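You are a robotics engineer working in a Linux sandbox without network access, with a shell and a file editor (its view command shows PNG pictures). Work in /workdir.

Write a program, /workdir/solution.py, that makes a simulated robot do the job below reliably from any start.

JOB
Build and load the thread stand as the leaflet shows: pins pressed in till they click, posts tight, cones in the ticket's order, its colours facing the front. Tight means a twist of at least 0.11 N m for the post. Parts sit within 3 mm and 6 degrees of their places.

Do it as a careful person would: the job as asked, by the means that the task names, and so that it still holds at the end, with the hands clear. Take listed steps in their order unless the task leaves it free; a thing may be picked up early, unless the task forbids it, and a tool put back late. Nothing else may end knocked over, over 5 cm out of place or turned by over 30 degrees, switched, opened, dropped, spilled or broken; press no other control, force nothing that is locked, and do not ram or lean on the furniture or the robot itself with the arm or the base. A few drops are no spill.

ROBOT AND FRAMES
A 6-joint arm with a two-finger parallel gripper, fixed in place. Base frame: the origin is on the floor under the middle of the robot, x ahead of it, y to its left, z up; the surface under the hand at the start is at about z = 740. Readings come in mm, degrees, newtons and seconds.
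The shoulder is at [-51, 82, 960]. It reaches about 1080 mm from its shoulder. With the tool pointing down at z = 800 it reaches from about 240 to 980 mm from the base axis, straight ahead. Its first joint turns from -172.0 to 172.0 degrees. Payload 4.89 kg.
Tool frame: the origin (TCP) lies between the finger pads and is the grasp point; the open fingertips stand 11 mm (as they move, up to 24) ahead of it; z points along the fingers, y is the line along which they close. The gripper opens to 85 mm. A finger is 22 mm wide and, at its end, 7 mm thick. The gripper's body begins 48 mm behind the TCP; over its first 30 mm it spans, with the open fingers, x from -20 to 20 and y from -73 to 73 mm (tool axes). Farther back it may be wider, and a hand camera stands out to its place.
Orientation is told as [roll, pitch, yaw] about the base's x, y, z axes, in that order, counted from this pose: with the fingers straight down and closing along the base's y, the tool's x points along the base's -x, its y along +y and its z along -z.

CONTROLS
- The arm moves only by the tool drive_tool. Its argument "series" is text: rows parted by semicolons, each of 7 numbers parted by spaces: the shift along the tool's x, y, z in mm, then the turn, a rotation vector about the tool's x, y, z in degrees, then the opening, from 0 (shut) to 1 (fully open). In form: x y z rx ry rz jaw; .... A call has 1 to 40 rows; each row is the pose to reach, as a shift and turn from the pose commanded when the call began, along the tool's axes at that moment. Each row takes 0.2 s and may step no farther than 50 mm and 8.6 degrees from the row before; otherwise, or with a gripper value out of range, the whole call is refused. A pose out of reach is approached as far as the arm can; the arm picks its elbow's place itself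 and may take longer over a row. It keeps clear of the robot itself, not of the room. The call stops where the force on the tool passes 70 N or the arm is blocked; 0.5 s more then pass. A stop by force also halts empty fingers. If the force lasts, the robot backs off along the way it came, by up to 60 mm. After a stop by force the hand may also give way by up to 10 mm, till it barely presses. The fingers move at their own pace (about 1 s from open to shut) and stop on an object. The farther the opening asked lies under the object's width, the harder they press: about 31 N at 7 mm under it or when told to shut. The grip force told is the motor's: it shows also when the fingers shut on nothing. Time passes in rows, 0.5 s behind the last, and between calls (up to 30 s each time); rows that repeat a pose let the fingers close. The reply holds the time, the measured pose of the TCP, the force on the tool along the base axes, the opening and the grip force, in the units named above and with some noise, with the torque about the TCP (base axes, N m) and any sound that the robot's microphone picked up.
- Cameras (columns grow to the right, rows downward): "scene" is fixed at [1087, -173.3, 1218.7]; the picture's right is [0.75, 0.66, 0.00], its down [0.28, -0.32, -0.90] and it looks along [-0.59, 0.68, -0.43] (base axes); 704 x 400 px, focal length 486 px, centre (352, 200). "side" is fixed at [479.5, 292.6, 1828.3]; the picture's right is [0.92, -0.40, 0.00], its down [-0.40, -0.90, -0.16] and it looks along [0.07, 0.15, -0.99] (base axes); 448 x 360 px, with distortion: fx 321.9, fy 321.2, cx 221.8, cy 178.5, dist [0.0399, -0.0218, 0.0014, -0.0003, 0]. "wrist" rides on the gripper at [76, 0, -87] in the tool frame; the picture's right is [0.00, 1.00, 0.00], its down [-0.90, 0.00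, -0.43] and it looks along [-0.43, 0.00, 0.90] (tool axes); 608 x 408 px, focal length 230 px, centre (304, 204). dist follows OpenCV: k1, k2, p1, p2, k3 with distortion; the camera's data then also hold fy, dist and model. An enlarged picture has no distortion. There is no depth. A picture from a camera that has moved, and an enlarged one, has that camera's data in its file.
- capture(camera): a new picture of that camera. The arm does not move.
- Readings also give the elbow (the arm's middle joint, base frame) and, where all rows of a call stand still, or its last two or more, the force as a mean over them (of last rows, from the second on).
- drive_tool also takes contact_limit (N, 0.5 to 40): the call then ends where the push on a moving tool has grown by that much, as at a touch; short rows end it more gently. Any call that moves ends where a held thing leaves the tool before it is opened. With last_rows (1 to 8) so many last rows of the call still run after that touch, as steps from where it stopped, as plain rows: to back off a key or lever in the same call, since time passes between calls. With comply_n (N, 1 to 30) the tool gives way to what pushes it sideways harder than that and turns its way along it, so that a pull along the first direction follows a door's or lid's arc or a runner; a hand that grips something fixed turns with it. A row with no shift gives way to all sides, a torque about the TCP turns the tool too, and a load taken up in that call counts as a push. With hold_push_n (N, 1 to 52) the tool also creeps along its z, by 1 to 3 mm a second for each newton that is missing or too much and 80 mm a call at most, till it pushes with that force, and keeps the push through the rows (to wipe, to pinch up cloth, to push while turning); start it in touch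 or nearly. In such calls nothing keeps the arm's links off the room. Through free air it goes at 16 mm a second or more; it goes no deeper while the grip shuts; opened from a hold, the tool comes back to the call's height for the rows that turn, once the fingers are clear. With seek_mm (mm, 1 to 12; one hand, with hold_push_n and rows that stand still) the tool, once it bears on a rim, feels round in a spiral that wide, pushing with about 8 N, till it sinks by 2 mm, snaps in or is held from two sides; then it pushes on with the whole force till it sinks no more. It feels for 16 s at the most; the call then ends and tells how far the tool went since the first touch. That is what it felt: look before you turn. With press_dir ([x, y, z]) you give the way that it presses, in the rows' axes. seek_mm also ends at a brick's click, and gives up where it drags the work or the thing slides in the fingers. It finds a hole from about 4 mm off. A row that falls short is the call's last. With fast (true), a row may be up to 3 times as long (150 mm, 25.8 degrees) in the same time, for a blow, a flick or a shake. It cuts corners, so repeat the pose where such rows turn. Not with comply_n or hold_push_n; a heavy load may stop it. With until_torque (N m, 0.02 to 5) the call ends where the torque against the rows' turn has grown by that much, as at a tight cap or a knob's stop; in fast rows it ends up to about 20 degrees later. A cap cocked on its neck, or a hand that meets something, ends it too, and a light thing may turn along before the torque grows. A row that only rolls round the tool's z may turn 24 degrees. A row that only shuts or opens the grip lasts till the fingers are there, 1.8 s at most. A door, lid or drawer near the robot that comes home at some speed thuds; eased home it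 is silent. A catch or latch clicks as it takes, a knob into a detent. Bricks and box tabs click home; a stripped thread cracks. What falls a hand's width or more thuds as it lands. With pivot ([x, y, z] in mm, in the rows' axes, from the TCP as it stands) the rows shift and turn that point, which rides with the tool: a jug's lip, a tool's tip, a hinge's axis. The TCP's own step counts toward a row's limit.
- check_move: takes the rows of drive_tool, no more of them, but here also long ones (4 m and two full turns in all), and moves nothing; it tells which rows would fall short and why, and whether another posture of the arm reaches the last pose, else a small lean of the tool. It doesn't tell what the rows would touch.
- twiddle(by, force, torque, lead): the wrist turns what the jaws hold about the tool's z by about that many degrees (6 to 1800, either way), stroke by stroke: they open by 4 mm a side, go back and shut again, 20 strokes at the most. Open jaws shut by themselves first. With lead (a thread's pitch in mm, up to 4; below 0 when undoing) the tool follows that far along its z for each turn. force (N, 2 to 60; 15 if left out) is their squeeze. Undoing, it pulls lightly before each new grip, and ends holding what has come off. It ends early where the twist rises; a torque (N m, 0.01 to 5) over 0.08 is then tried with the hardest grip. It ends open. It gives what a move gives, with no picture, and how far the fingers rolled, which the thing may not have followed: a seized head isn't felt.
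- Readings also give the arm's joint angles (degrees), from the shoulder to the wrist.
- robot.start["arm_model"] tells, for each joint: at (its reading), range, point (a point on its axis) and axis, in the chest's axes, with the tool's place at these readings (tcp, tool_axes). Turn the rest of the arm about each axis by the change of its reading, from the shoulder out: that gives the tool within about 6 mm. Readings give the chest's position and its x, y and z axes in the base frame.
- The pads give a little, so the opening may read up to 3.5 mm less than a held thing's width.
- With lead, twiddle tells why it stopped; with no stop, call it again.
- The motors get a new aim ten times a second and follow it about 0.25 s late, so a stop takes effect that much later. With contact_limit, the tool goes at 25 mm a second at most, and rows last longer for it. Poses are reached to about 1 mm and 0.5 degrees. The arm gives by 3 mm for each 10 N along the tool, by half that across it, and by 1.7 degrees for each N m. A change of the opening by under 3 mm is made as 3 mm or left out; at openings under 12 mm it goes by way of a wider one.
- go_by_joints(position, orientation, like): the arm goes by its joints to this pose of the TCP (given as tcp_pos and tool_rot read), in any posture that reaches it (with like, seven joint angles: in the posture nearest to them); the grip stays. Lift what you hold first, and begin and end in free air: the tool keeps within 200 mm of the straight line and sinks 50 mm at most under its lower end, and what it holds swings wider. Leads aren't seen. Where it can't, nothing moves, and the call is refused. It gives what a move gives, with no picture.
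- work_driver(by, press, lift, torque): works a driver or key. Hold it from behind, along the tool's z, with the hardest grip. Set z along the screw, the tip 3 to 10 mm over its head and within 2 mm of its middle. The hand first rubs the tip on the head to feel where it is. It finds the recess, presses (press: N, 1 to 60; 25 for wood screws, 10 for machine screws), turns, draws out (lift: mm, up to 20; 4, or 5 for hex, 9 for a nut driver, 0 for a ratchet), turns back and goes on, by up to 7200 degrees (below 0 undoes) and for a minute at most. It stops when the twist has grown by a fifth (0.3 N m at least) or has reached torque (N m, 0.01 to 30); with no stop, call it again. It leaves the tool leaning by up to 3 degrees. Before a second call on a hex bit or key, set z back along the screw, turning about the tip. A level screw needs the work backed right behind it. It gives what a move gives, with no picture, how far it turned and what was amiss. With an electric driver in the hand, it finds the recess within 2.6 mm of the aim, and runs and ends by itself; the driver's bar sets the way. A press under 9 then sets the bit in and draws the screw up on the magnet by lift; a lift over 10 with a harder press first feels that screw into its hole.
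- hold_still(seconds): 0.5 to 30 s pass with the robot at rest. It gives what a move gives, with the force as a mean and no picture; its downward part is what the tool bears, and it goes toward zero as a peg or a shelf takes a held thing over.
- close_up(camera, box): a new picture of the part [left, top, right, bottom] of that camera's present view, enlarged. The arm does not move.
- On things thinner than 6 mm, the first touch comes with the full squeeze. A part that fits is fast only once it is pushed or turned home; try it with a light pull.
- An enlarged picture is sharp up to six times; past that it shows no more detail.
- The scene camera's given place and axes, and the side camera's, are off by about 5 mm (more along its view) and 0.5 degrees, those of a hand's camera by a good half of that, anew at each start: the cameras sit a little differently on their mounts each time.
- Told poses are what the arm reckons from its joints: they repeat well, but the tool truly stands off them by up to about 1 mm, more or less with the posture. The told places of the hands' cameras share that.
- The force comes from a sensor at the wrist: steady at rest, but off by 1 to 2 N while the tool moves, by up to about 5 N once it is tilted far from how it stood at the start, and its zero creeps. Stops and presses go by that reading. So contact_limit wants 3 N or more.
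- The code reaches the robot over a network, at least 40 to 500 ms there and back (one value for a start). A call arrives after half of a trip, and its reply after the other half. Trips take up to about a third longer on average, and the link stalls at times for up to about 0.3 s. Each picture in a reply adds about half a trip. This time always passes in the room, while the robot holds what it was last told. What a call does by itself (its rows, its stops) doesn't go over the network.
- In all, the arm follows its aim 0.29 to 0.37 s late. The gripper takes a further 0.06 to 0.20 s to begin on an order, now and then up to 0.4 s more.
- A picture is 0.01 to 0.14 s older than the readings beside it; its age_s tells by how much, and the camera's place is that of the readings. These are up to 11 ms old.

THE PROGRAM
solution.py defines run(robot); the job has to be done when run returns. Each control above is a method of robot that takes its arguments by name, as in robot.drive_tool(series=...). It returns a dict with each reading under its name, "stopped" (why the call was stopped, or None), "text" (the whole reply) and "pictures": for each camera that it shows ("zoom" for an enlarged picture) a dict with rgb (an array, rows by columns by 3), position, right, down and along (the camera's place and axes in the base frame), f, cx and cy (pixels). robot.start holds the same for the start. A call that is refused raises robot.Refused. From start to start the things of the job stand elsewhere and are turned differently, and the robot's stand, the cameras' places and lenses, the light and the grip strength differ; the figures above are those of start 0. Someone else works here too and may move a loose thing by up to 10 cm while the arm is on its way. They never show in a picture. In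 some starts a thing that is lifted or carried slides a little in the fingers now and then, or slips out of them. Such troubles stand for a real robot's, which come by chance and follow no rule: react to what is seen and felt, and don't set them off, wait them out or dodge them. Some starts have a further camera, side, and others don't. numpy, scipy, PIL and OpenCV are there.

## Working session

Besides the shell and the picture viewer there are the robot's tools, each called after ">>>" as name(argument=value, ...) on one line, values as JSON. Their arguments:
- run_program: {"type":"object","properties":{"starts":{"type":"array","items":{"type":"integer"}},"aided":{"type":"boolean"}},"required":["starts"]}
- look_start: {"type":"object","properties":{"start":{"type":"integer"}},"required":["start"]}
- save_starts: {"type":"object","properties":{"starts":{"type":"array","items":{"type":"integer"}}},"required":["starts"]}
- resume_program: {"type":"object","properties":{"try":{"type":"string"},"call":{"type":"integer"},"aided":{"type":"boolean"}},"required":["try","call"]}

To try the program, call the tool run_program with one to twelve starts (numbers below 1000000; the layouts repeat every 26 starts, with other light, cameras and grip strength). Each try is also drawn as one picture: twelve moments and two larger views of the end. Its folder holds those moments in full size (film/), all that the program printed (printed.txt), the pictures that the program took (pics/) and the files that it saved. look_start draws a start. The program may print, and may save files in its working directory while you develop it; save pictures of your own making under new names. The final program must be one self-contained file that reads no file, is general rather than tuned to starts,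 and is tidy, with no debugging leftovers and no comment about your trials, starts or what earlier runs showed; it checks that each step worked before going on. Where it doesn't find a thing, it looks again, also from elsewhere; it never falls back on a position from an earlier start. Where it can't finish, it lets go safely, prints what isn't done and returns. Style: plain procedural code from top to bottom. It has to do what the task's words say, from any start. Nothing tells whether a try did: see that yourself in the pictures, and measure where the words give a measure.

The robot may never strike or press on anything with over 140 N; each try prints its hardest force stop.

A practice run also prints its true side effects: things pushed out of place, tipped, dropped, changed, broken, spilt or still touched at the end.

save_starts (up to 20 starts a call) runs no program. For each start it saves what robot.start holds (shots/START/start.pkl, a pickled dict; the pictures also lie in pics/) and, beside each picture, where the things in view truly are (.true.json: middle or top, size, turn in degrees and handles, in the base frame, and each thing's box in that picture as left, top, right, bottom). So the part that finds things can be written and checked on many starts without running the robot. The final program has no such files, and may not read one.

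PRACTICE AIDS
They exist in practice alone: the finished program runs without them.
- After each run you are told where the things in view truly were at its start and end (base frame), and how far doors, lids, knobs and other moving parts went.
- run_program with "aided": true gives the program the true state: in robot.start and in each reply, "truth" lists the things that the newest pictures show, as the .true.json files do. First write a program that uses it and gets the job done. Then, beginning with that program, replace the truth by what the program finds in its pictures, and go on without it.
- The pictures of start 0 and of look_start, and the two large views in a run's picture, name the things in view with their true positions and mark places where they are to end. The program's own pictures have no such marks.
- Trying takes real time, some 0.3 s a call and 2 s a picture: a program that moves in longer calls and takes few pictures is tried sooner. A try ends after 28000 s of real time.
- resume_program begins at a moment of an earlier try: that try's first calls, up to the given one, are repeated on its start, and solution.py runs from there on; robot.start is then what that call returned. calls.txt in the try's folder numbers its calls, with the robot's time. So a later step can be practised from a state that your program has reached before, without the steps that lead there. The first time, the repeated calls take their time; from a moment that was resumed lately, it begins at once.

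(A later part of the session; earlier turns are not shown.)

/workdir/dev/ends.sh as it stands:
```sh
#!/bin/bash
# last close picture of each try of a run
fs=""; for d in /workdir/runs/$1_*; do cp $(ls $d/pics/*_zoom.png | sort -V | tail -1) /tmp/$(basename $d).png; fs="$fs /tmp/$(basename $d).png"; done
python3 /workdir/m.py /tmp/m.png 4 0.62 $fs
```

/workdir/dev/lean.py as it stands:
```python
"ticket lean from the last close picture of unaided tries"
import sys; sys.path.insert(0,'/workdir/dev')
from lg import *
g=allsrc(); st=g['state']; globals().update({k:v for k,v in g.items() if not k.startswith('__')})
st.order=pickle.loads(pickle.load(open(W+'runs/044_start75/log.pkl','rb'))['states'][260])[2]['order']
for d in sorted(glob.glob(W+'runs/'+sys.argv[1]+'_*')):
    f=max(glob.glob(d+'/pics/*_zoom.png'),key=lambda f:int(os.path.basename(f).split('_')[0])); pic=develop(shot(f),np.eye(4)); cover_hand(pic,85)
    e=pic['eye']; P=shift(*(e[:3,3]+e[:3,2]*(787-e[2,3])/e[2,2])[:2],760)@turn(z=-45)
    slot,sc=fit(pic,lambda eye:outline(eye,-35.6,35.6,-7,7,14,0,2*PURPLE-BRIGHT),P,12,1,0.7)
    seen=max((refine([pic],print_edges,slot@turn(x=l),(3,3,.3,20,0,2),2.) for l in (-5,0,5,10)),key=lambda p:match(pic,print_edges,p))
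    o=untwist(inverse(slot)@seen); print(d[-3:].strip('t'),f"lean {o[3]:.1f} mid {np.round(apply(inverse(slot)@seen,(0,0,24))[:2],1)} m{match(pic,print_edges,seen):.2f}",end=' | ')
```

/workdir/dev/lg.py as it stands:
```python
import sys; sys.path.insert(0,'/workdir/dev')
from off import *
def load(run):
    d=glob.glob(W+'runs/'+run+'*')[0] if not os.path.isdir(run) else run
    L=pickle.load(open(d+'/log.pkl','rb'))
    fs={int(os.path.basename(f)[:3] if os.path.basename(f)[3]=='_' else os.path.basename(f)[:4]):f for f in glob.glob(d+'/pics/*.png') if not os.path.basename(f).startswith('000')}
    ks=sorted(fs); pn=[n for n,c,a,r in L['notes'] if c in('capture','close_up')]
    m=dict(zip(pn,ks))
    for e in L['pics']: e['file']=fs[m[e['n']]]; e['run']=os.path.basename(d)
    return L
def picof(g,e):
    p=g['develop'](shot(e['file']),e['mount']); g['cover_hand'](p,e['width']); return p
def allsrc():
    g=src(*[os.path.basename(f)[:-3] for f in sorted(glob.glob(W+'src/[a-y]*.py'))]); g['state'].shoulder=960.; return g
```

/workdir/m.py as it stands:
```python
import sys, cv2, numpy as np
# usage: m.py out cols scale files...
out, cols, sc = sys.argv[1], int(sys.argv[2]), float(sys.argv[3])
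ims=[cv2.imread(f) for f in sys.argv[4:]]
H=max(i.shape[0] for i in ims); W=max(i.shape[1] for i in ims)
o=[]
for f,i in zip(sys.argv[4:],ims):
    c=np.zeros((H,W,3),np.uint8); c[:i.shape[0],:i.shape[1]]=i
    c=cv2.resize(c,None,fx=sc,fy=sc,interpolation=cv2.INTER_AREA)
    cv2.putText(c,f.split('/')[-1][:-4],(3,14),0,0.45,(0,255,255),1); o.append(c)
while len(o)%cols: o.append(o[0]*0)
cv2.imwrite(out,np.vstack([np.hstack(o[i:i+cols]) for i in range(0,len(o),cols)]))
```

>>> run_program(starts=[135,136,137,138,139,140,141,142,144,145,146,147])

```text
start 135: the program ran to its end; ended at 1083 s after 394 calls; force stops 0; side effects: none; picture: runs/057_start135/film.png
truly, at the start (base frame, mm): cone seat middle [181.0, 588.0, 751.0], turned 87.0 degrees; embroidery cone middle [616.0, 102.0, 783.0], turned -63.0 degrees; cone seat middle [446.0, 791.0, 751.0], turned -121.0 degrees; embroidery cone middle [790.0, 233.0, 783.0], turned 155.0 degrees; cone seat middle [543.0, 623.0, 751.0], turned -151.0 degrees; embroidery cone middle [722.0, 187.0, 783.0], turned -33.0 degrees; cone seat middle [237.0, 481.0, 751.0], turned -58.0 degrees; embroidery cone middle [895.0, 202.0, 783.0], turned -66.0 degrees; guide rail middle [735.0, 439.0, 746.0], turned 137.0 degrees; colour ticket middle [576.0, 198.0, 772.0], turned -45.0 degrees; spool pin middle [306.0, 695.0, 788.0], turned -45.0 degrees; spool pin middle [341.0, 659.0, 788.0], turned -45.0 degrees; spool pin middle [376.0, 624.0, 788.0], turned -45.0 degrees; spool pin middle [412.0, 588.0, 788.0], turned -45.0 degrees; post middle [359.0, 726.0, 826.0], turned -45.0 degrees; post middle [443.0, 641.0, 826.0], turned -45.0 degrees
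truly, at the end (base frame, mm): cone seat middle [572.0, 404.0, 771.0], turned 102.0 degrees; embroidery cone middle [528.0, 448.0, 808.0], turned -123.0 degrees; cone seat middle [660.0, 316.0, 771.0], turned -76.0 degrees; embroidery cone middle [572.0, 404.0, 808.0], turned -175.0 degrees; cone seat middle [616.0, 360.0, 771.0], turned -150.0 degrees; embroidery cone middle [617.0, 360.0, 808.0], turned 27.0 degrees; cone seat middle [528.0, 448.0, 771.0], turned -28.0 degrees; embroidery cone middle [660.0, 315.0, 808.0], turned -6.0 degrees; guide rail middle [594.0, 382.0, 916.0], turned 135.0 degrees; colour ticket middle [562.0, 350.0, 784.0], turned -45.0 degrees; spool pin middle [528.0, 448.0, 783.0], turned -75.0 degrees; spool pin middle [572.0, 404.0, 783.0], turned -120.0 degrees; spool pin middle [616.0, 360.0, 783.0], turned 30.0 degrees; spool pin middle [660.0, 316.0, 783.0], turned -105.0 degrees; post middle [489.0, 486.0, 843.0], turned -44.0 degrees; post middle [699.0, 278.0, 843.0], turned -41.0 degrees
Done.

start 136: the program ran to its end; ended at 1236 s after 431 calls; force stops 0; side effects: none; picture: runs/057_start136/film.png
truly, at the start (base frame, mm): cone seat middle [225.0, 572.0, 751.0], turned 79.0 degrees; embroidery cone middle [731.0, -22.0, 783.0], turned -51.0 degrees; cone seat middle [481.0, 312.0, 751.0], turned -177.0 degrees; embroidery cone middle [828.0, 205.0, 783.0], turned 21.0 degrees; cone seat middle [287.0, 488.0, 751.0], turned 78.0 degrees; embroidery cone middle [712.0, 96.0, 783.0], turned 106.0 degrees; cone seat middle [386.0, 417.0, 751.0], turned -162.0 degrees; embroidery cone middle [916.0, 155.0, 783.0], turned -83.0 degrees; guide rail middle [750.0, 388.0, 746.0], turned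 -41.0 degrees; colour ticket middle [563.0, 250.0, 772.0], turned -48.0 degrees; spool pin middle [367.0, 648.0, 788.0], turned -57.0 degrees; spool pin middle [394.0, 606.0, 788.0], turned -57.0 degrees; spool pin middle [421.0, 564.0, 788.0], turned -57.0 degrees; spool pin middle [449.0, 522.0, 788.0], turned -57.0 degrees; post middle [425.0, 668.0, 826.0], turned -57.0 degrees; post middle [491.0, 567.0, 826.0], turned -57.0 degrees
truly, at the end (base frame, mm): cone seat middle [695.0, 280.0, 771.0], turned 109.0 degrees; embroidery cone middle [565.0, 413.0, 808.0], turned -112.0 degrees; cone seat middle [564.0, 413.0, 771.0], turned -130.0 degrees; embroidery cone middle [608.0, 368.0, 808.0], turned 66.0 degrees; cone seat middle [651.0, 325.0, 771.0], turned 63.0 degrees; embroidery cone middle [651.0, 325.0, 808.0], turned 61.0 degrees; cone seat middle [608.0, 369.0, 771.0], turned -162.0 degrees; embroidery cone middle [696.0, 280.0, 808.0], turned -12.0 degrees; guide rail middle [630.0, 347.0, 916.0], turned -45.0 degrees; colour ticket middle [597.0, 313.0, 784.0], turned -45.0 degrees; spool pin middle [563.0, 412.0, 783.0], turned -90.0 degrees; spool pin middle [607.0, 368.0, 783.0], turned -121.0 degrees; spool pin middle [651.0, 325.0, 783.0], turned 29.0 degrees; spool pin middle [695.0, 281.0, 783.0], turned -120.0 degrees; post middle [524.0, 451.0, 843.0], turned -54.0 degrees; post middle [734.0, 242.0, 843.0], turned -71.0 degrees
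Trying again: the post slipped out of the fingers
Done.

start 137: the program ran to its end; ended at 1027 s after 404 calls; force stops 0; side effects: none; picture: runs/057_start137/film.png
truly, at the start (base frame, mm): cone seat middle [200.0, 440.0, 751.0], turned 50.0 degrees; embroidery cone middle [825.0, -58.0, 783.0], turned -50.0 degrees; cone seat middle [518.0, 198.0, 751.0], turned -143.0 degrees; embroidery cone middle [851.0, 177.0, 783.0], turned 22.0 degrees; cone seat middle [375.0, 303.0, 751.0], turned 13.0 degrees; embroidery cone middle [669.0, 37.0, 783.0], turned 51.0 degrees; cone seat middle [450.0, 250.0, 751.0], turned 27.0 degrees; embroidery cone middle [769.0, 40.0, 783.0], turned -21.0 degrees; guide rail middle [695.0, 327.0, 746.0], turned -47.0 degrees; colour ticket middle [574.0, 95.0, 772.0], turned -51.0 degrees; spool pin middle [388.0, 598.0, 788.0], turned -72.0 degrees; spool pin middle [404.0, 550.0, 788.0], turned -72.0 degrees; spool pin middle [419.0, 502.0, 788.0], turned -72.0 degrees; spool pin middle [434.0, 455.0, 788.0], turned -72.0 degrees; post middle [450.0, 602.0, 826.0], turned -72.0 degrees; post middle [487.0, 487.0, 826.0], turned -72.0 degrees
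truly, at the end (base frame, mm): cone seat middle [607.0, 298.0, 771.0], turned 50.0 degrees; embroidery cone middle [563.0, 342.0, 808.0], turned -110.0 degrees; cone seat middle [695.0, 210.0, 771.0], turned 168.0 degrees; embroidery cone middle [608.0, 298.0, 808.0], turned -23.0 degrees; cone seat middle [563.0, 342.0, 771.0], turned -2.0 degrees; embroidery cone middle [651.0, 254.0, 808.0], turned 6.0 degrees; cone seat middle [651.0, 254.0, 771.0], turned 42.0 degrees; embroidery cone middle [696.0, 209.0, 808.0], turned 39.0 degrees; guide rail middle [629.0, 276.0, 916.0], turned 135.0 degrees; colour ticket middle [597.0, 245.0, 784.0], turned -45.0 degrees; spool pin middle [564.0, 342.0, 783.0], turned -90.0 degrees; spool pin middle [607.0, 298.0, 783.0], turned -122.0 degrees; spool pin middle [651.0, 254.0, 783.0], turned -138.0 degrees; spool pin middle [695.0, 210.0, 783.0], turned -106.0 degrees; post middle [525.0, 381.0, 843.0], turned -74.0 degrees; post middle [734.0, 171.0, 843.0], turned -75.0 degrees
Done.

start 138: the program ran to its end; ended at 1051 s after 401 calls; force stops 0; side effects: none; picture: runs/057_start138/film.png
truly, at the start (base frame, mm): cone seat middle [413.0, 601.0, 751.0], turned -37.0 degrees; embroidery cone middle [683.0, 197.0, 783.0], turned -31.0 degrees; cone seat middle [429.0, 449.0, 751.0], turned -17.0 degrees; embroidery cone middle [835.0, 345.0, 783.0], turned -47.0 degrees; cone seat middle [283.0, 732.0, 751.0], turned -80.0 degrees; embroidery cone middle [766.0, 286.0, 783.0], turned -34.0 degrees; cone seat middle [296.0, 574.0, 751.0], turned -48.0 degrees; embroidery cone middle [903.0, 234.0, 783.0], turned -158.0 degrees; guide rail middle [774.0, 527.0, 746.0], turned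 132.0 degrees; colour ticket middle [601.0, 294.0, 772.0], turned -46.0 degrees; spool pin middle [399.0, 831.0, 788.0], turned -73.0 degrees; spool pin middle [414.0, 783.0, 788.0], turned -73.0 degrees; spool pin middle [429.0, 736.0, 788.0], turned -73.0 degrees; spool pin middle [444.0, 688.0, 788.0], turned -73.0 degrees; post middle [461.0, 835.0, 826.0], turned -73.0 degrees; post middle [497.0, 720.0, 826.0], turned -73.0 degrees
truly, at the end (base frame, mm): cone seat middle [651.0, 466.0, 771.0], turned -38.0 degrees; embroidery cone middle [564.0, 554.0, 808.0], turned -90.0 degrees; cone seat middle [564.0, 553.0, 771.0], turned 16.0 degrees; embroidery cone middle [608.0, 510.0, 808.0], turned 12.0 degrees; cone seat middle [695.0, 422.0, 771.0], turned -35.0 degrees; embroidery cone middle [652.0, 465.0, 808.0], turned 12.0 degrees; cone seat middle [607.0, 510.0, 771.0], turned -48.0 degrees; embroidery cone middle [696.0, 423.0, 808.0], turned -98.0 degrees; guide rail middle [629.0, 488.0, 916.0], turned 135.0 degrees; colour ticket middle [598.0, 456.0, 784.0], turned -45.0 degrees; spool pin middle [563.0, 553.0, 783.0], turned -76.0 degrees; spool pin middle [607.0, 510.0, 783.0], turned -120.0 degrees; spool pin middle [651.0, 466.0, 783.0], turned -135.0 degrees; spool pin middle [695.0, 422.0, 783.0], turned -105.0 degrees; post middle [524.0, 592.0, 843.0], turned -87.0 degrees; post middle [734.0, 383.0, 843.0], turned -74.0 degrees
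Trying again: the seat is not where it was seen
Done.

start 139: the program ran to its end; ended at 998 s after 388 calls; force stops 0; side effects: none; picture: runs/057_start139/film.png
truly, at the start (base frame, mm): cone seat middle [213.0, 622.0, 751.0], turned -162.0 degrees; embroidery cone middle [690.0, 48.0, 783.0], turned -35.0 degrees; cone seat middle [512.0, 694.0, 751.0], turned 55.0 degrees; embroidery cone middle [895.0, 247.0, 783.0], turned -16.0 degrees; cone seat middle [466.0, 337.0, 751.0], turned 91.0 degrees; embroidery cone middle [586.0, 103.0, 783.0], turned -55.0 degrees; cone seat middle [471.0, 232.0, 751.0], turned 144.0 degrees; embroidery cone middle [833.0, 117.0, 783.0], turned -33.0 degrees; guide rail middle [762.0, 422.0, 746.0], turned -51.0 degrees; colour ticket middle [575.0, 234.0, 772.0], turned -23.0 degrees; spool pin middle [349.0, 585.0, 788.0], turned -33.0 degrees; spool pin middle [391.0, 558.0, 788.0], turned -33.0 degrees; spool pin middle [433.0, 531.0, 788.0], turned -33.0 degrees; spool pin middle [475.0, 504.0, 788.0], turned -33.0 degrees; post middle [394.0, 628.0, 826.0], turned -33.0 degrees; post middle [495.0, 563.0, 826.0], turned -33.0 degrees
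truly, at the end (base frame, mm): cone seat middle [652.0, 324.0, 771.0], turned -162.0 degrees; embroidery cone middle [565.0, 411.0, 808.0], turned -95.0 degrees; cone seat middle [696.0, 280.0, 771.0], turned 11.0 degrees; embroidery cone middle [608.0, 368.0, 808.0], turned -60.0 degrees; cone seat middle [608.0, 368.0, 771.0], turned 90.0 degrees; embroidery cone middle [651.0, 324.0, 808.0], turned -100.0 degrees; cone seat middle [564.0, 412.0, 771.0], turned 115.0 degrees; embroidery cone middle [696.0, 280.0, 808.0], turned 27.0 degrees; guide rail middle [630.0, 346.0, 916.0], turned 135.0 degrees; colour ticket middle [596.0, 312.0, 784.0], turned -45.0 degrees; spool pin middle [607.0, 368.0, 783.0], turned -75.0 degrees; spool pin middle [695.0, 280.0, 783.0], turned 45.0 degrees; spool pin middle [651.0, 324.0, 783.0], turned 45.0 degrees; spool pin middle [564.0, 412.0, 783.0], turned 0.0 degrees; post middle [734.0, 241.0, 843.0], turned -26.0 degrees; post middle [525.0, 451.0, 843.0], turned -29.0 degrees
Done.

start 140: the program ran to its end; ended at 1194 s after 423 calls; force stops 0; side effects: none; picture: runs/057_start140/film.png
truly, at the start (base frame, mm): cone seat middle [196.0, 476.0, 751.0], turned 130.0 degrees; embroidery cone middle [613.0, 29.0, 783.0], turned -56.0 degrees; cone seat middle [278.0, 377.0, 751.0], turned 149.0 degrees; embroidery cone middle [795.0, 175.0, 783.0], turned -47.0 degrees; cone seat middle [271.0, 678.0, 751.0], turned -123.0 degrees; embroidery cone middle [684.0, 86.0, 783.0], turned -91.0 degrees; cone seat middle [443.0, 174.0, 751.0], turned -61.0 degrees; embroidery cone middle [790.0, 33.0, 783.0], turned -38.0 degrees; guide rail middle [756.0, 323.0, 746.0], turned 135.0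 degrees; colour ticket middle [565.0, 203.0, 772.0], turned -44.0 degrees; spool pin middle [389.0, 632.0, 788.0], turned -45.0 degrees; spool pin middle [425.0, 596.0, 788.0], turned -45.0 degrees; spool pin middle [460.0, 561.0, 788.0], turned -45.0 degrees; spool pin middle [496.0, 526.0, 788.0], turned -45.0 degrees; post middle [442.0, 664.0, 826.0], turned -45.0 degrees; post middle [527.0, 579.0, 826.0], turned -45.0 degrees
truly, at the end (base frame, mm): cone seat middle [616.0, 289.0, 771.0], turned 130.0 degrees; embroidery cone middle [528.0, 377.0, 808.0], turned -116.0 degrees; cone seat middle [572.0, 333.0, 771.0], turned 149.0 degrees; embroidery cone middle [572.0, 333.0, 808.0], turned -92.0 degrees; cone seat middle [660.0, 245.0, 771.0], turned -168.0 degrees; embroidery cone middle [616.0, 289.0, 808.0], turned -136.0 degrees; cone seat middle [528.0, 376.0, 771.0], turned -15.0 degrees; embroidery cone middle [660.0, 245.0, 808.0], turned 25.0 degrees; guide rail middle [594.0, 311.0, 916.0], turned 135.0 degrees; colour ticket middle [562.0, 278.0, 784.0], turned -45.0 degrees; spool pin middle [528.0, 377.0, 783.0], turned -75.0 degrees; spool pin middle [572.0, 333.0, 783.0], turned -119.0 degrees; spool pin middle [616.0, 289.0, 783.0], turned 30.0 degrees; spool pin middle [659.0, 245.0, 783.0], turned -105.0 degrees; post middle [489.0, 415.0, 843.0], turned -43.0 degrees; post middle [698.0, 206.0, 843.0], turned -28.0 degrees
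Trying again: the rail slipped out of the fingers
Done.

start 141: the program ran to its end; ended at 1019 s after 387 calls; force stops 0; side effects: none; picture: runs/057_start141/film.png
truly, at the start (base frame, mm): cone seat middle [276.0, 591.0, 751.0], turned -17.0 degrees; embroidery cone middle [707.0, 111.0, 783.0], turned -151.0 degrees; cone seat middle [159.0, 762.0, 751.0], turned -122.0 degrees; embroidery cone middle [859.0, 374.0, 783.0], turned -52.0 degrees; cone seat middle [360.0, 484.0, 751.0], turned 167.0 degrees; embroidery cone middle [690.0, 237.0, 783.0], turned -31.0 degrees; cone seat middle [200.0, 661.0, 751.0], turned 5.0 degrees; embroidery cone middle [939.0, 310.0, 783.0], turned 38.0 degrees; guide rail middle [663.0, 497.0, 746.0], turned -48.0 degrees; colour ticket middle [600.0, 287.0, 772.0], turned -35.0 degrees; spool pin middle [334.0, 779.0, 788.0], turned -32.0 degrees; spool pin middle [376.0, 752.0, 788.0], turned -32.0 degrees; spool pin middle [418.0, 725.0, 788.0], turned -32.0 degrees; spool pin middle [461.0, 698.0, 788.0], turned -32.0 degrees; post middle [379.0, 821.0, 826.0], turned -32.0 degrees; post middle [480.0, 757.0, 826.0], turned -32.0 degrees
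truly, at the end (base frame, mm): cone seat middle [572.0, 474.0, 771.0], turned -3.0 degrees; embroidery cone middle [528.0, 518.0, 808.0], turned 164.0 degrees; cone seat middle [660.0, 386.0, 771.0], turned -168.0 degrees; embroidery cone middle [572.0, 474.0, 808.0], turned -7.0 degrees; cone seat middle [528.0, 518.0, 771.0], turned -162.0 degrees; embroidery cone middle [616.0, 431.0, 808.0], turned -60.0 degrees; cone seat middle [616.0, 430.0, 771.0], turned 20.0 degrees; embroidery cone middle [660.0, 387.0, 808.0], turned -8.0 degrees; guide rail middle [594.0, 453.0, 916.0], turned -45.0 degrees; colour ticket middle [561.0, 418.0, 784.0], turned -45.0 degrees; spool pin middle [529.0, 518.0, 783.0], turned -76.0 degrees; spool pin middle [572.0, 474.0, 783.0], turned 45.0 degrees; spool pin middle [616.0, 430.0, 783.0], turned 30.0 degrees; spool pin middle [660.0, 386.0, 783.0], turned -1.0 degrees; post middle [490.0, 557.0, 843.0], turned -29.0 degrees; post middle [698.0, 347.0, 843.0], turned -28.0 degrees
Done.

start 142: the program ran to its end; ended at 1022 s after 389 calls; force stops 0; side effects: none; picture: runs/057_start142/film.png
truly, at the start (base frame, mm): cone seat middle [447.0, 331.0, 751.0], turned -13.0 degrees; embroidery cone middle [639.0, 123.0, 783.0], turned -78.0 degrees; cone seat middle [218.0, 561.0, 751.0], turned -125.0 degrees; embroidery cone middle [849.0, 346.0, 783.0], turned -26.0 degrees; cone seat middle [320.0, 400.0, 751.0], turned 141.0 degrees; embroidery cone middle [704.0, 184.0, 783.0], turned -32.0 degrees; cone seat middle [278.0, 495.0, 751.0], turned 1.0 degrees; embroidery cone middle [768.0, 261.0, 783.0], turned -27.0 degrees; guide rail middle [688.0, 493.0, 746.0], turned 130.0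 degrees; colour ticket middle [514.0, 256.0, 772.0], turned -24.0 degrees; spool pin middle [289.0, 688.0, 788.0], turned -61.0 degrees; spool pin middle [313.0, 644.0, 788.0], turned -61.0 degrees; spool pin middle [337.0, 600.0, 788.0], turned -61.0 degrees; spool pin middle [361.0, 556.0, 788.0], turned -61.0 degrees; post middle [349.0, 703.0, 826.0], turned -61.0 degrees; post middle [406.0, 598.0, 826.0], turned -61.0 degrees
truly, at the end (base frame, mm): cone seat middle [536.0, 439.0, 771.0], turned -13.0 degrees; embroidery cone middle [493.0, 483.0, 808.0], turned -138.0 degrees; cone seat middle [624.0, 351.0, 771.0], turned -155.0 degrees; embroidery cone middle [536.0, 440.0, 808.0], turned 19.0 degrees; cone seat middle [493.0, 483.0, 771.0], turned 126.0 degrees; embroidery cone middle [581.0, 394.0, 808.0], turned 28.0 degrees; cone seat middle [580.0, 395.0, 771.0], turned 1.0 degrees; embroidery cone middle [624.0, 351.0, 808.0], turned 32.0 degrees; guide rail middle [559.0, 417.0, 916.0], turned -45.0 degrees; colour ticket middle [526.0, 383.0, 784.0], turned -45.0 degrees; spool pin middle [493.0, 483.0, 783.0], turned -75.0 degrees; spool pin middle [537.0, 439.0, 783.0], turned -120.0 degrees; spool pin middle [580.0, 395.0, 783.0], turned 31.0 degrees; spool pin middle [624.0, 351.0, 783.0], turned -106.0 degrees; post middle [454.0, 522.0, 843.0], turned -56.0 degrees; post middle [663.0, 312.0, 843.0], turned -58.0 degrees
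Done.

start 144: the program ran to its end; ended at 1082 s after 397 calls; force stops 0; side effects: none; picture: runs/057_start144/film.png
truly, at the start (base frame, mm): cone seat middle [570.0, 800.0, 751.0], turned -171.0 degrees; embroidery cone middle [775.0, 27.0, 783.0], turned -12.0 degrees; cone seat middle [305.0, 410.0, 751.0], turned -146.0 degrees; embroidery cone middle [849.0, 215.0, 783.0], turned -31.0 degrees; cone seat middle [223.0, 630.0, 751.0], turned -14.0 degrees; embroidery cone middle [749.0, 129.0, 783.0], turned -46.0 degrees; cone seat middle [473.0, 279.0, 751.0], turned 99.0 degrees; embroidery cone middle [916.0, 158.0, 783.0], turned -159.0 degrees; guide rail middle [757.0, 393.0, 746.0], turned -44.0 degrees; colour ticket middle [579.0, 201.0, 772.0], turned -30.0 degrees; spool pin middle [305.0, 556.0, 788.0], turned -29.0 degrees; spool pin middle [349.0, 531.0, 788.0], turned -29.0 degrees; spool pin middle [392.0, 507.0, 788.0], turned -29.0 degrees; spool pin middle [436.0, 482.0, 788.0], turned -29.0 degrees; post middle [348.0, 601.0, 826.0], turned -29.0 degrees; post middle [452.0, 542.0, 826.0], turned -29.0 degrees
truly, at the end (base frame, mm): cone seat middle [695.0, 281.0, 771.0], turned 144.0 degrees; embroidery cone middle [563.0, 412.0, 808.0], turned -72.0 degrees; cone seat middle [563.0, 413.0, 771.0], turned -101.0 degrees; embroidery cone middle [607.0, 369.0, 808.0], turned 14.0 degrees; cone seat middle [651.0, 325.0, 771.0], turned -14.0 degrees; embroidery cone middle [651.0, 325.0, 808.0], turned -1.0 degrees; cone seat middle [607.0, 369.0, 771.0], turned 99.0 degrees; embroidery cone middle [694.0, 281.0, 808.0], turned -99.0 degrees; guide rail middle [629.0, 347.0, 916.0], turned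 135.0 degrees; colour ticket middle [597.0, 314.0, 784.0], turned -45.0 degrees; spool pin middle [607.0, 369.0, 783.0], turned 15.0 degrees; spool pin middle [695.0, 281.0, 783.0], turned 45.0 degrees; spool pin middle [651.0, 325.0, 783.0], turned 30.0 degrees; spool pin middle [564.0, 412.0, 783.0], turned -30.0 degrees; post middle [734.0, 242.0, 843.0], turned -27.0 degrees; post middle [525.0, 451.0, 843.0], turned -12.0 degrees
Done.

start 145: the program ran to its end; ended at 1052 s after 404 calls; force stops 0; side effects: none; picture: runs/057_start145/film.png
truly, at the start (base frame, mm): cone seat middle [387.0, 897.0, 751.0], turned -40.0 degrees; embroidery cone middle [761.0, 110.0, 783.0], turned 166.0 degrees; cone seat middle [269.0, 815.0, 751.0], turned -48.0 degrees; embroidery cone middle [786.0, 345.0, 783.0], turned -44.0 degrees; cone seat middle [439.0, 433.0, 751.0], turned 74.0 degrees; embroidery cone middle [699.0, 239.0, 783.0], turned -14.0 degrees; cone seat middle [341.0, 548.0, 751.0], turned -83.0 degrees; embroidery cone middle [872.0, 191.0, 783.0], turned -31.0 degrees; guide rail middle [704.0, 532.0, 746.0], turned -41.0 degrees; colour ticket middle [481.0, 346.0, 772.0], turned -42.0 degrees; spool pin middle [382.0, 777.0, 788.0], turned -49.0 degrees; spool pin middle [415.0, 740.0, 788.0], turned -49.0 degrees; spool pin middle [448.0, 702.0, 788.0], turned -49.0 degrees; spool pin middle [481.0, 664.0, 788.0], turned -49.0 degrees; post middle [437.0, 806.0, 826.0], turned -49.0 degrees; post middle [516.0, 715.0, 826.0], turned -49.0 degrees
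truly, at the end (base frame, mm): cone seat middle [695.0, 422.0, 771.0], turned -70.0 degrees; embroidery cone middle [564.0, 553.0, 808.0], turned 106.0 degrees; cone seat middle [652.0, 466.0, 771.0], turned -64.0 degrees; embroidery cone middle [608.0, 510.0, 808.0], turned -58.0 degrees; cone seat middle [563.0, 553.0, 771.0], turned 103.0 degrees; embroidery cone middle [651.0, 466.0, 808.0], turned 31.0 degrees; cone seat middle [608.0, 509.0, 771.0], turned -98.0 degrees; embroidery cone middle [695.0, 422.0, 808.0], turned 29.0 degrees; guide rail middle [630.0, 487.0, 916.0], turned 135.0 degrees; colour ticket middle [598.0, 455.0, 784.0], turned -45.0 degrees; spool pin middle [564.0, 554.0, 783.0], turned -76.0 degrees; spool pin middle [607.0, 510.0, 783.0], turned -135.0 degrees; spool pin middle [651.0, 466.0, 783.0], turned 31.0 degrees; spool pin middle [695.0, 422.0, 783.0], turned -14.0 degrees; post middle [525.0, 592.0, 843.0], turned -42.0 degrees; post middle [734.0, 383.0, 843.0], turned -41.0 degrees
Trying again: the seat is not where it was seen
Done.

start 146: the program ran to its end; ended at 1027 s after 396 calls; force stops 0; side effects: none; picture: runs/057_start146/film.png
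truly, at the start (base frame, mm): cone seat middle [428.0, 442.0, 751.0], turned -26.0 degrees; embroidery cone middle [866.0, 52.0, 783.0], turned 48.0 degrees; cone seat middle [289.0, 567.0, 751.0], turned -106.0 degrees; embroidery cone middle [916.0, 308.0, 783.0], turned -7.0 degrees; cone seat middle [587.0, 368.0, 751.0], turned 28.0 degrees; embroidery cone middle [816.0, 220.0, 783.0], turned -21.0 degrees; cone seat middle [521.0, 403.0, 751.0], turned 123.0 degrees; embroidery cone middle [1015.0, 284.0, 783.0], turned -13.0 degrees; guide rail middle [788.0, 499.0, 746.0], turned -33.0 degrees; colour ticket middle [635.0, 210.0, 772.0], turned -33.0 degrees; spool pin middle [389.0, 665.0, 788.0], turned -52.0 degrees; spool pin middle [420.0, 625.0, 788.0], turned -52.0 degrees; spool pin middle [450.0, 586.0, 788.0], turned -52.0 degrees; spool pin middle [481.0, 546.0, 788.0], turned -52.0 degrees; post middle [446.0, 690.0, 826.0], turned -52.0 degrees; post middle [519.0, 595.0, 826.0], turned -52.0 degrees
truly, at the end (base frame, mm): cone seat middle [635.0, 483.0, 771.0], turned 3.0 degrees; embroidery cone middle [635.0, 484.0, 808.0], turned -13.0 degrees; cone seat middle [678.0, 439.0, 771.0], turned -91.0 degrees; embroidery cone middle [679.0, 439.0, 808.0], turned 38.0 degrees; cone seat middle [766.0, 352.0, 771.0], turned -2.0 degrees; embroidery cone middle [722.0, 396.0, 808.0], turned -66.0 degrees; cone seat middle [722.0, 396.0, 771.0], turned 123.0 degrees; embroidery cone middle [765.0, 352.0, 808.0], turned -58.0 degrees; guide rail middle [700.0, 418.0, 916.0], turned -45.0 degrees; colour ticket middle [669.0, 385.0, 784.0], turned -45.0 degrees; spool pin middle [634.0, 483.0, 783.0], turned -76.0 degrees; spool pin middle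 [678.0, 439.0, 783.0], turned -135.0 degrees; spool pin middle [722.0, 395.0, 783.0], turned 32.0 degrees; spool pin middle [765.0, 351.0, 783.0], turned -106.0 degrees; post middle [595.0, 522.0, 843.0], turned -41.0 degrees; post middle [804.0, 312.0, 843.0], turned -58.0 degrees
Done.

start 147: the program ran to its end; ended at 1026 s after 398 calls; force stops 0; side effects: none; picture: runs/057_start147/film.png
truly, at the start (base frame, mm): cone seat middle [288.0, 672.0, 751.0], turned -118.0 degrees; embroidery cone middle [853.0, 167.0, 783.0], turned -35.0 degrees; cone seat middle [401.0, 504.0, 751.0], turned 19.0 degrees; embroidery cone middle [836.0, 308.0, 783.0], turned -46.0 degrees; cone seat middle [336.0, 598.0, 751.0], turned 55.0 degrees; embroidery cone middle [649.0, 215.0, 783.0], turned 125.0 degrees; cone seat middle [486.0, 346.0, 751.0], turned 69.0 degrees; embroidery cone middle [927.0, 224.0, 783.0], turned 140.0 degrees; guide rail middle [725.0, 544.0, 746.0], turned -48.0 degrees; colour ticket middle [625.0, 321.0, 772.0], turned -28.0 degrees; spool pin middle [378.0, 762.0, 788.0], turned -37.0 degrees; spool pin middle [418.0, 732.0, 788.0], turned -37.0 degrees; spool pin middle [458.0, 702.0, 788.0], turned -37.0 degrees; spool pin middle [498.0, 672.0, 788.0], turned -37.0 degrees; post middle [426.0, 801.0, 826.0], turned -37.0 degrees; post middle [522.0, 729.0, 826.0], turned -37.0 degrees
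truly, at the end (base frame, mm): cone seat middle [695.0, 422.0, 771.0], turned -148.0 degrees; embroidery cone middle [564.0, 554.0, 808.0], turned -95.0 degrees; cone seat middle [607.0, 510.0, 771.0], turned 19.0 degrees; embroidery cone middle [607.0, 510.0, 808.0], turned 0.0 degrees; cone seat middle [651.0, 466.0, 771.0], turned 70.0 degrees; embroidery cone middle [650.0, 466.0, 808.0], turned -175.0 degrees; cone seat middle [563.0, 554.0, 771.0], turned 39.0 degrees; embroidery cone middle [695.0, 422.0, 808.0], turned -159.0 degrees; guide rail middle [629.0, 488.0, 916.0], turned 135.0 degrees; colour ticket middle [598.0, 456.0, 784.0], turned -45.0 degrees; spool pin middle [563.0, 554.0, 783.0], turned -76.0 degrees; spool pin middle [607.0, 510.0, 783.0], turned -134.0 degrees; spool pin middle [651.0, 466.0, 783.0], turned 16.0 degrees; spool pin middle [695.0, 422.0, 783.0], turned 1.0 degrees; post middle [525.0, 593.0, 843.0], turned -26.0 degrees; post middle [734.0, 384.0, 843.0], turned -43.0 degrees
Done.
```

```bash
cd /workdir; python3 dev/lean.py 057; bash dev/ends.sh 057
```

```text
135 lean -2.3 mid [-0.3  2. ] m0.85 | 136 lean -0.2 mid [ 0.2 -1.3] m0.80 | 137 lean -3.6 mid [-0.5  1.8] m0.86 | 138 lean -3.6 mid [0.  1.6] m0.85 | 139 lean 4.4 mid [ 0.2 -3. ] m0.76 | 140 lean 0.0 mid [0.9 0.6] m0.86 | 141 lean 3.4 mid [ 1.  -1.1] m0.83 | 142 lean 4.5 mid [ 1.  -1.6] m0.78 | 144 lean 0.1 mid [-0.6 -1.2] m0.87 | 145 lean 0.2 mid [0.9 0.3] m0.85 | 146 lean -3.3 mid [0.4 1.4] m0.86 | 147 lean -3.8 mid [0.6 1.6] m0.83 | 
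```

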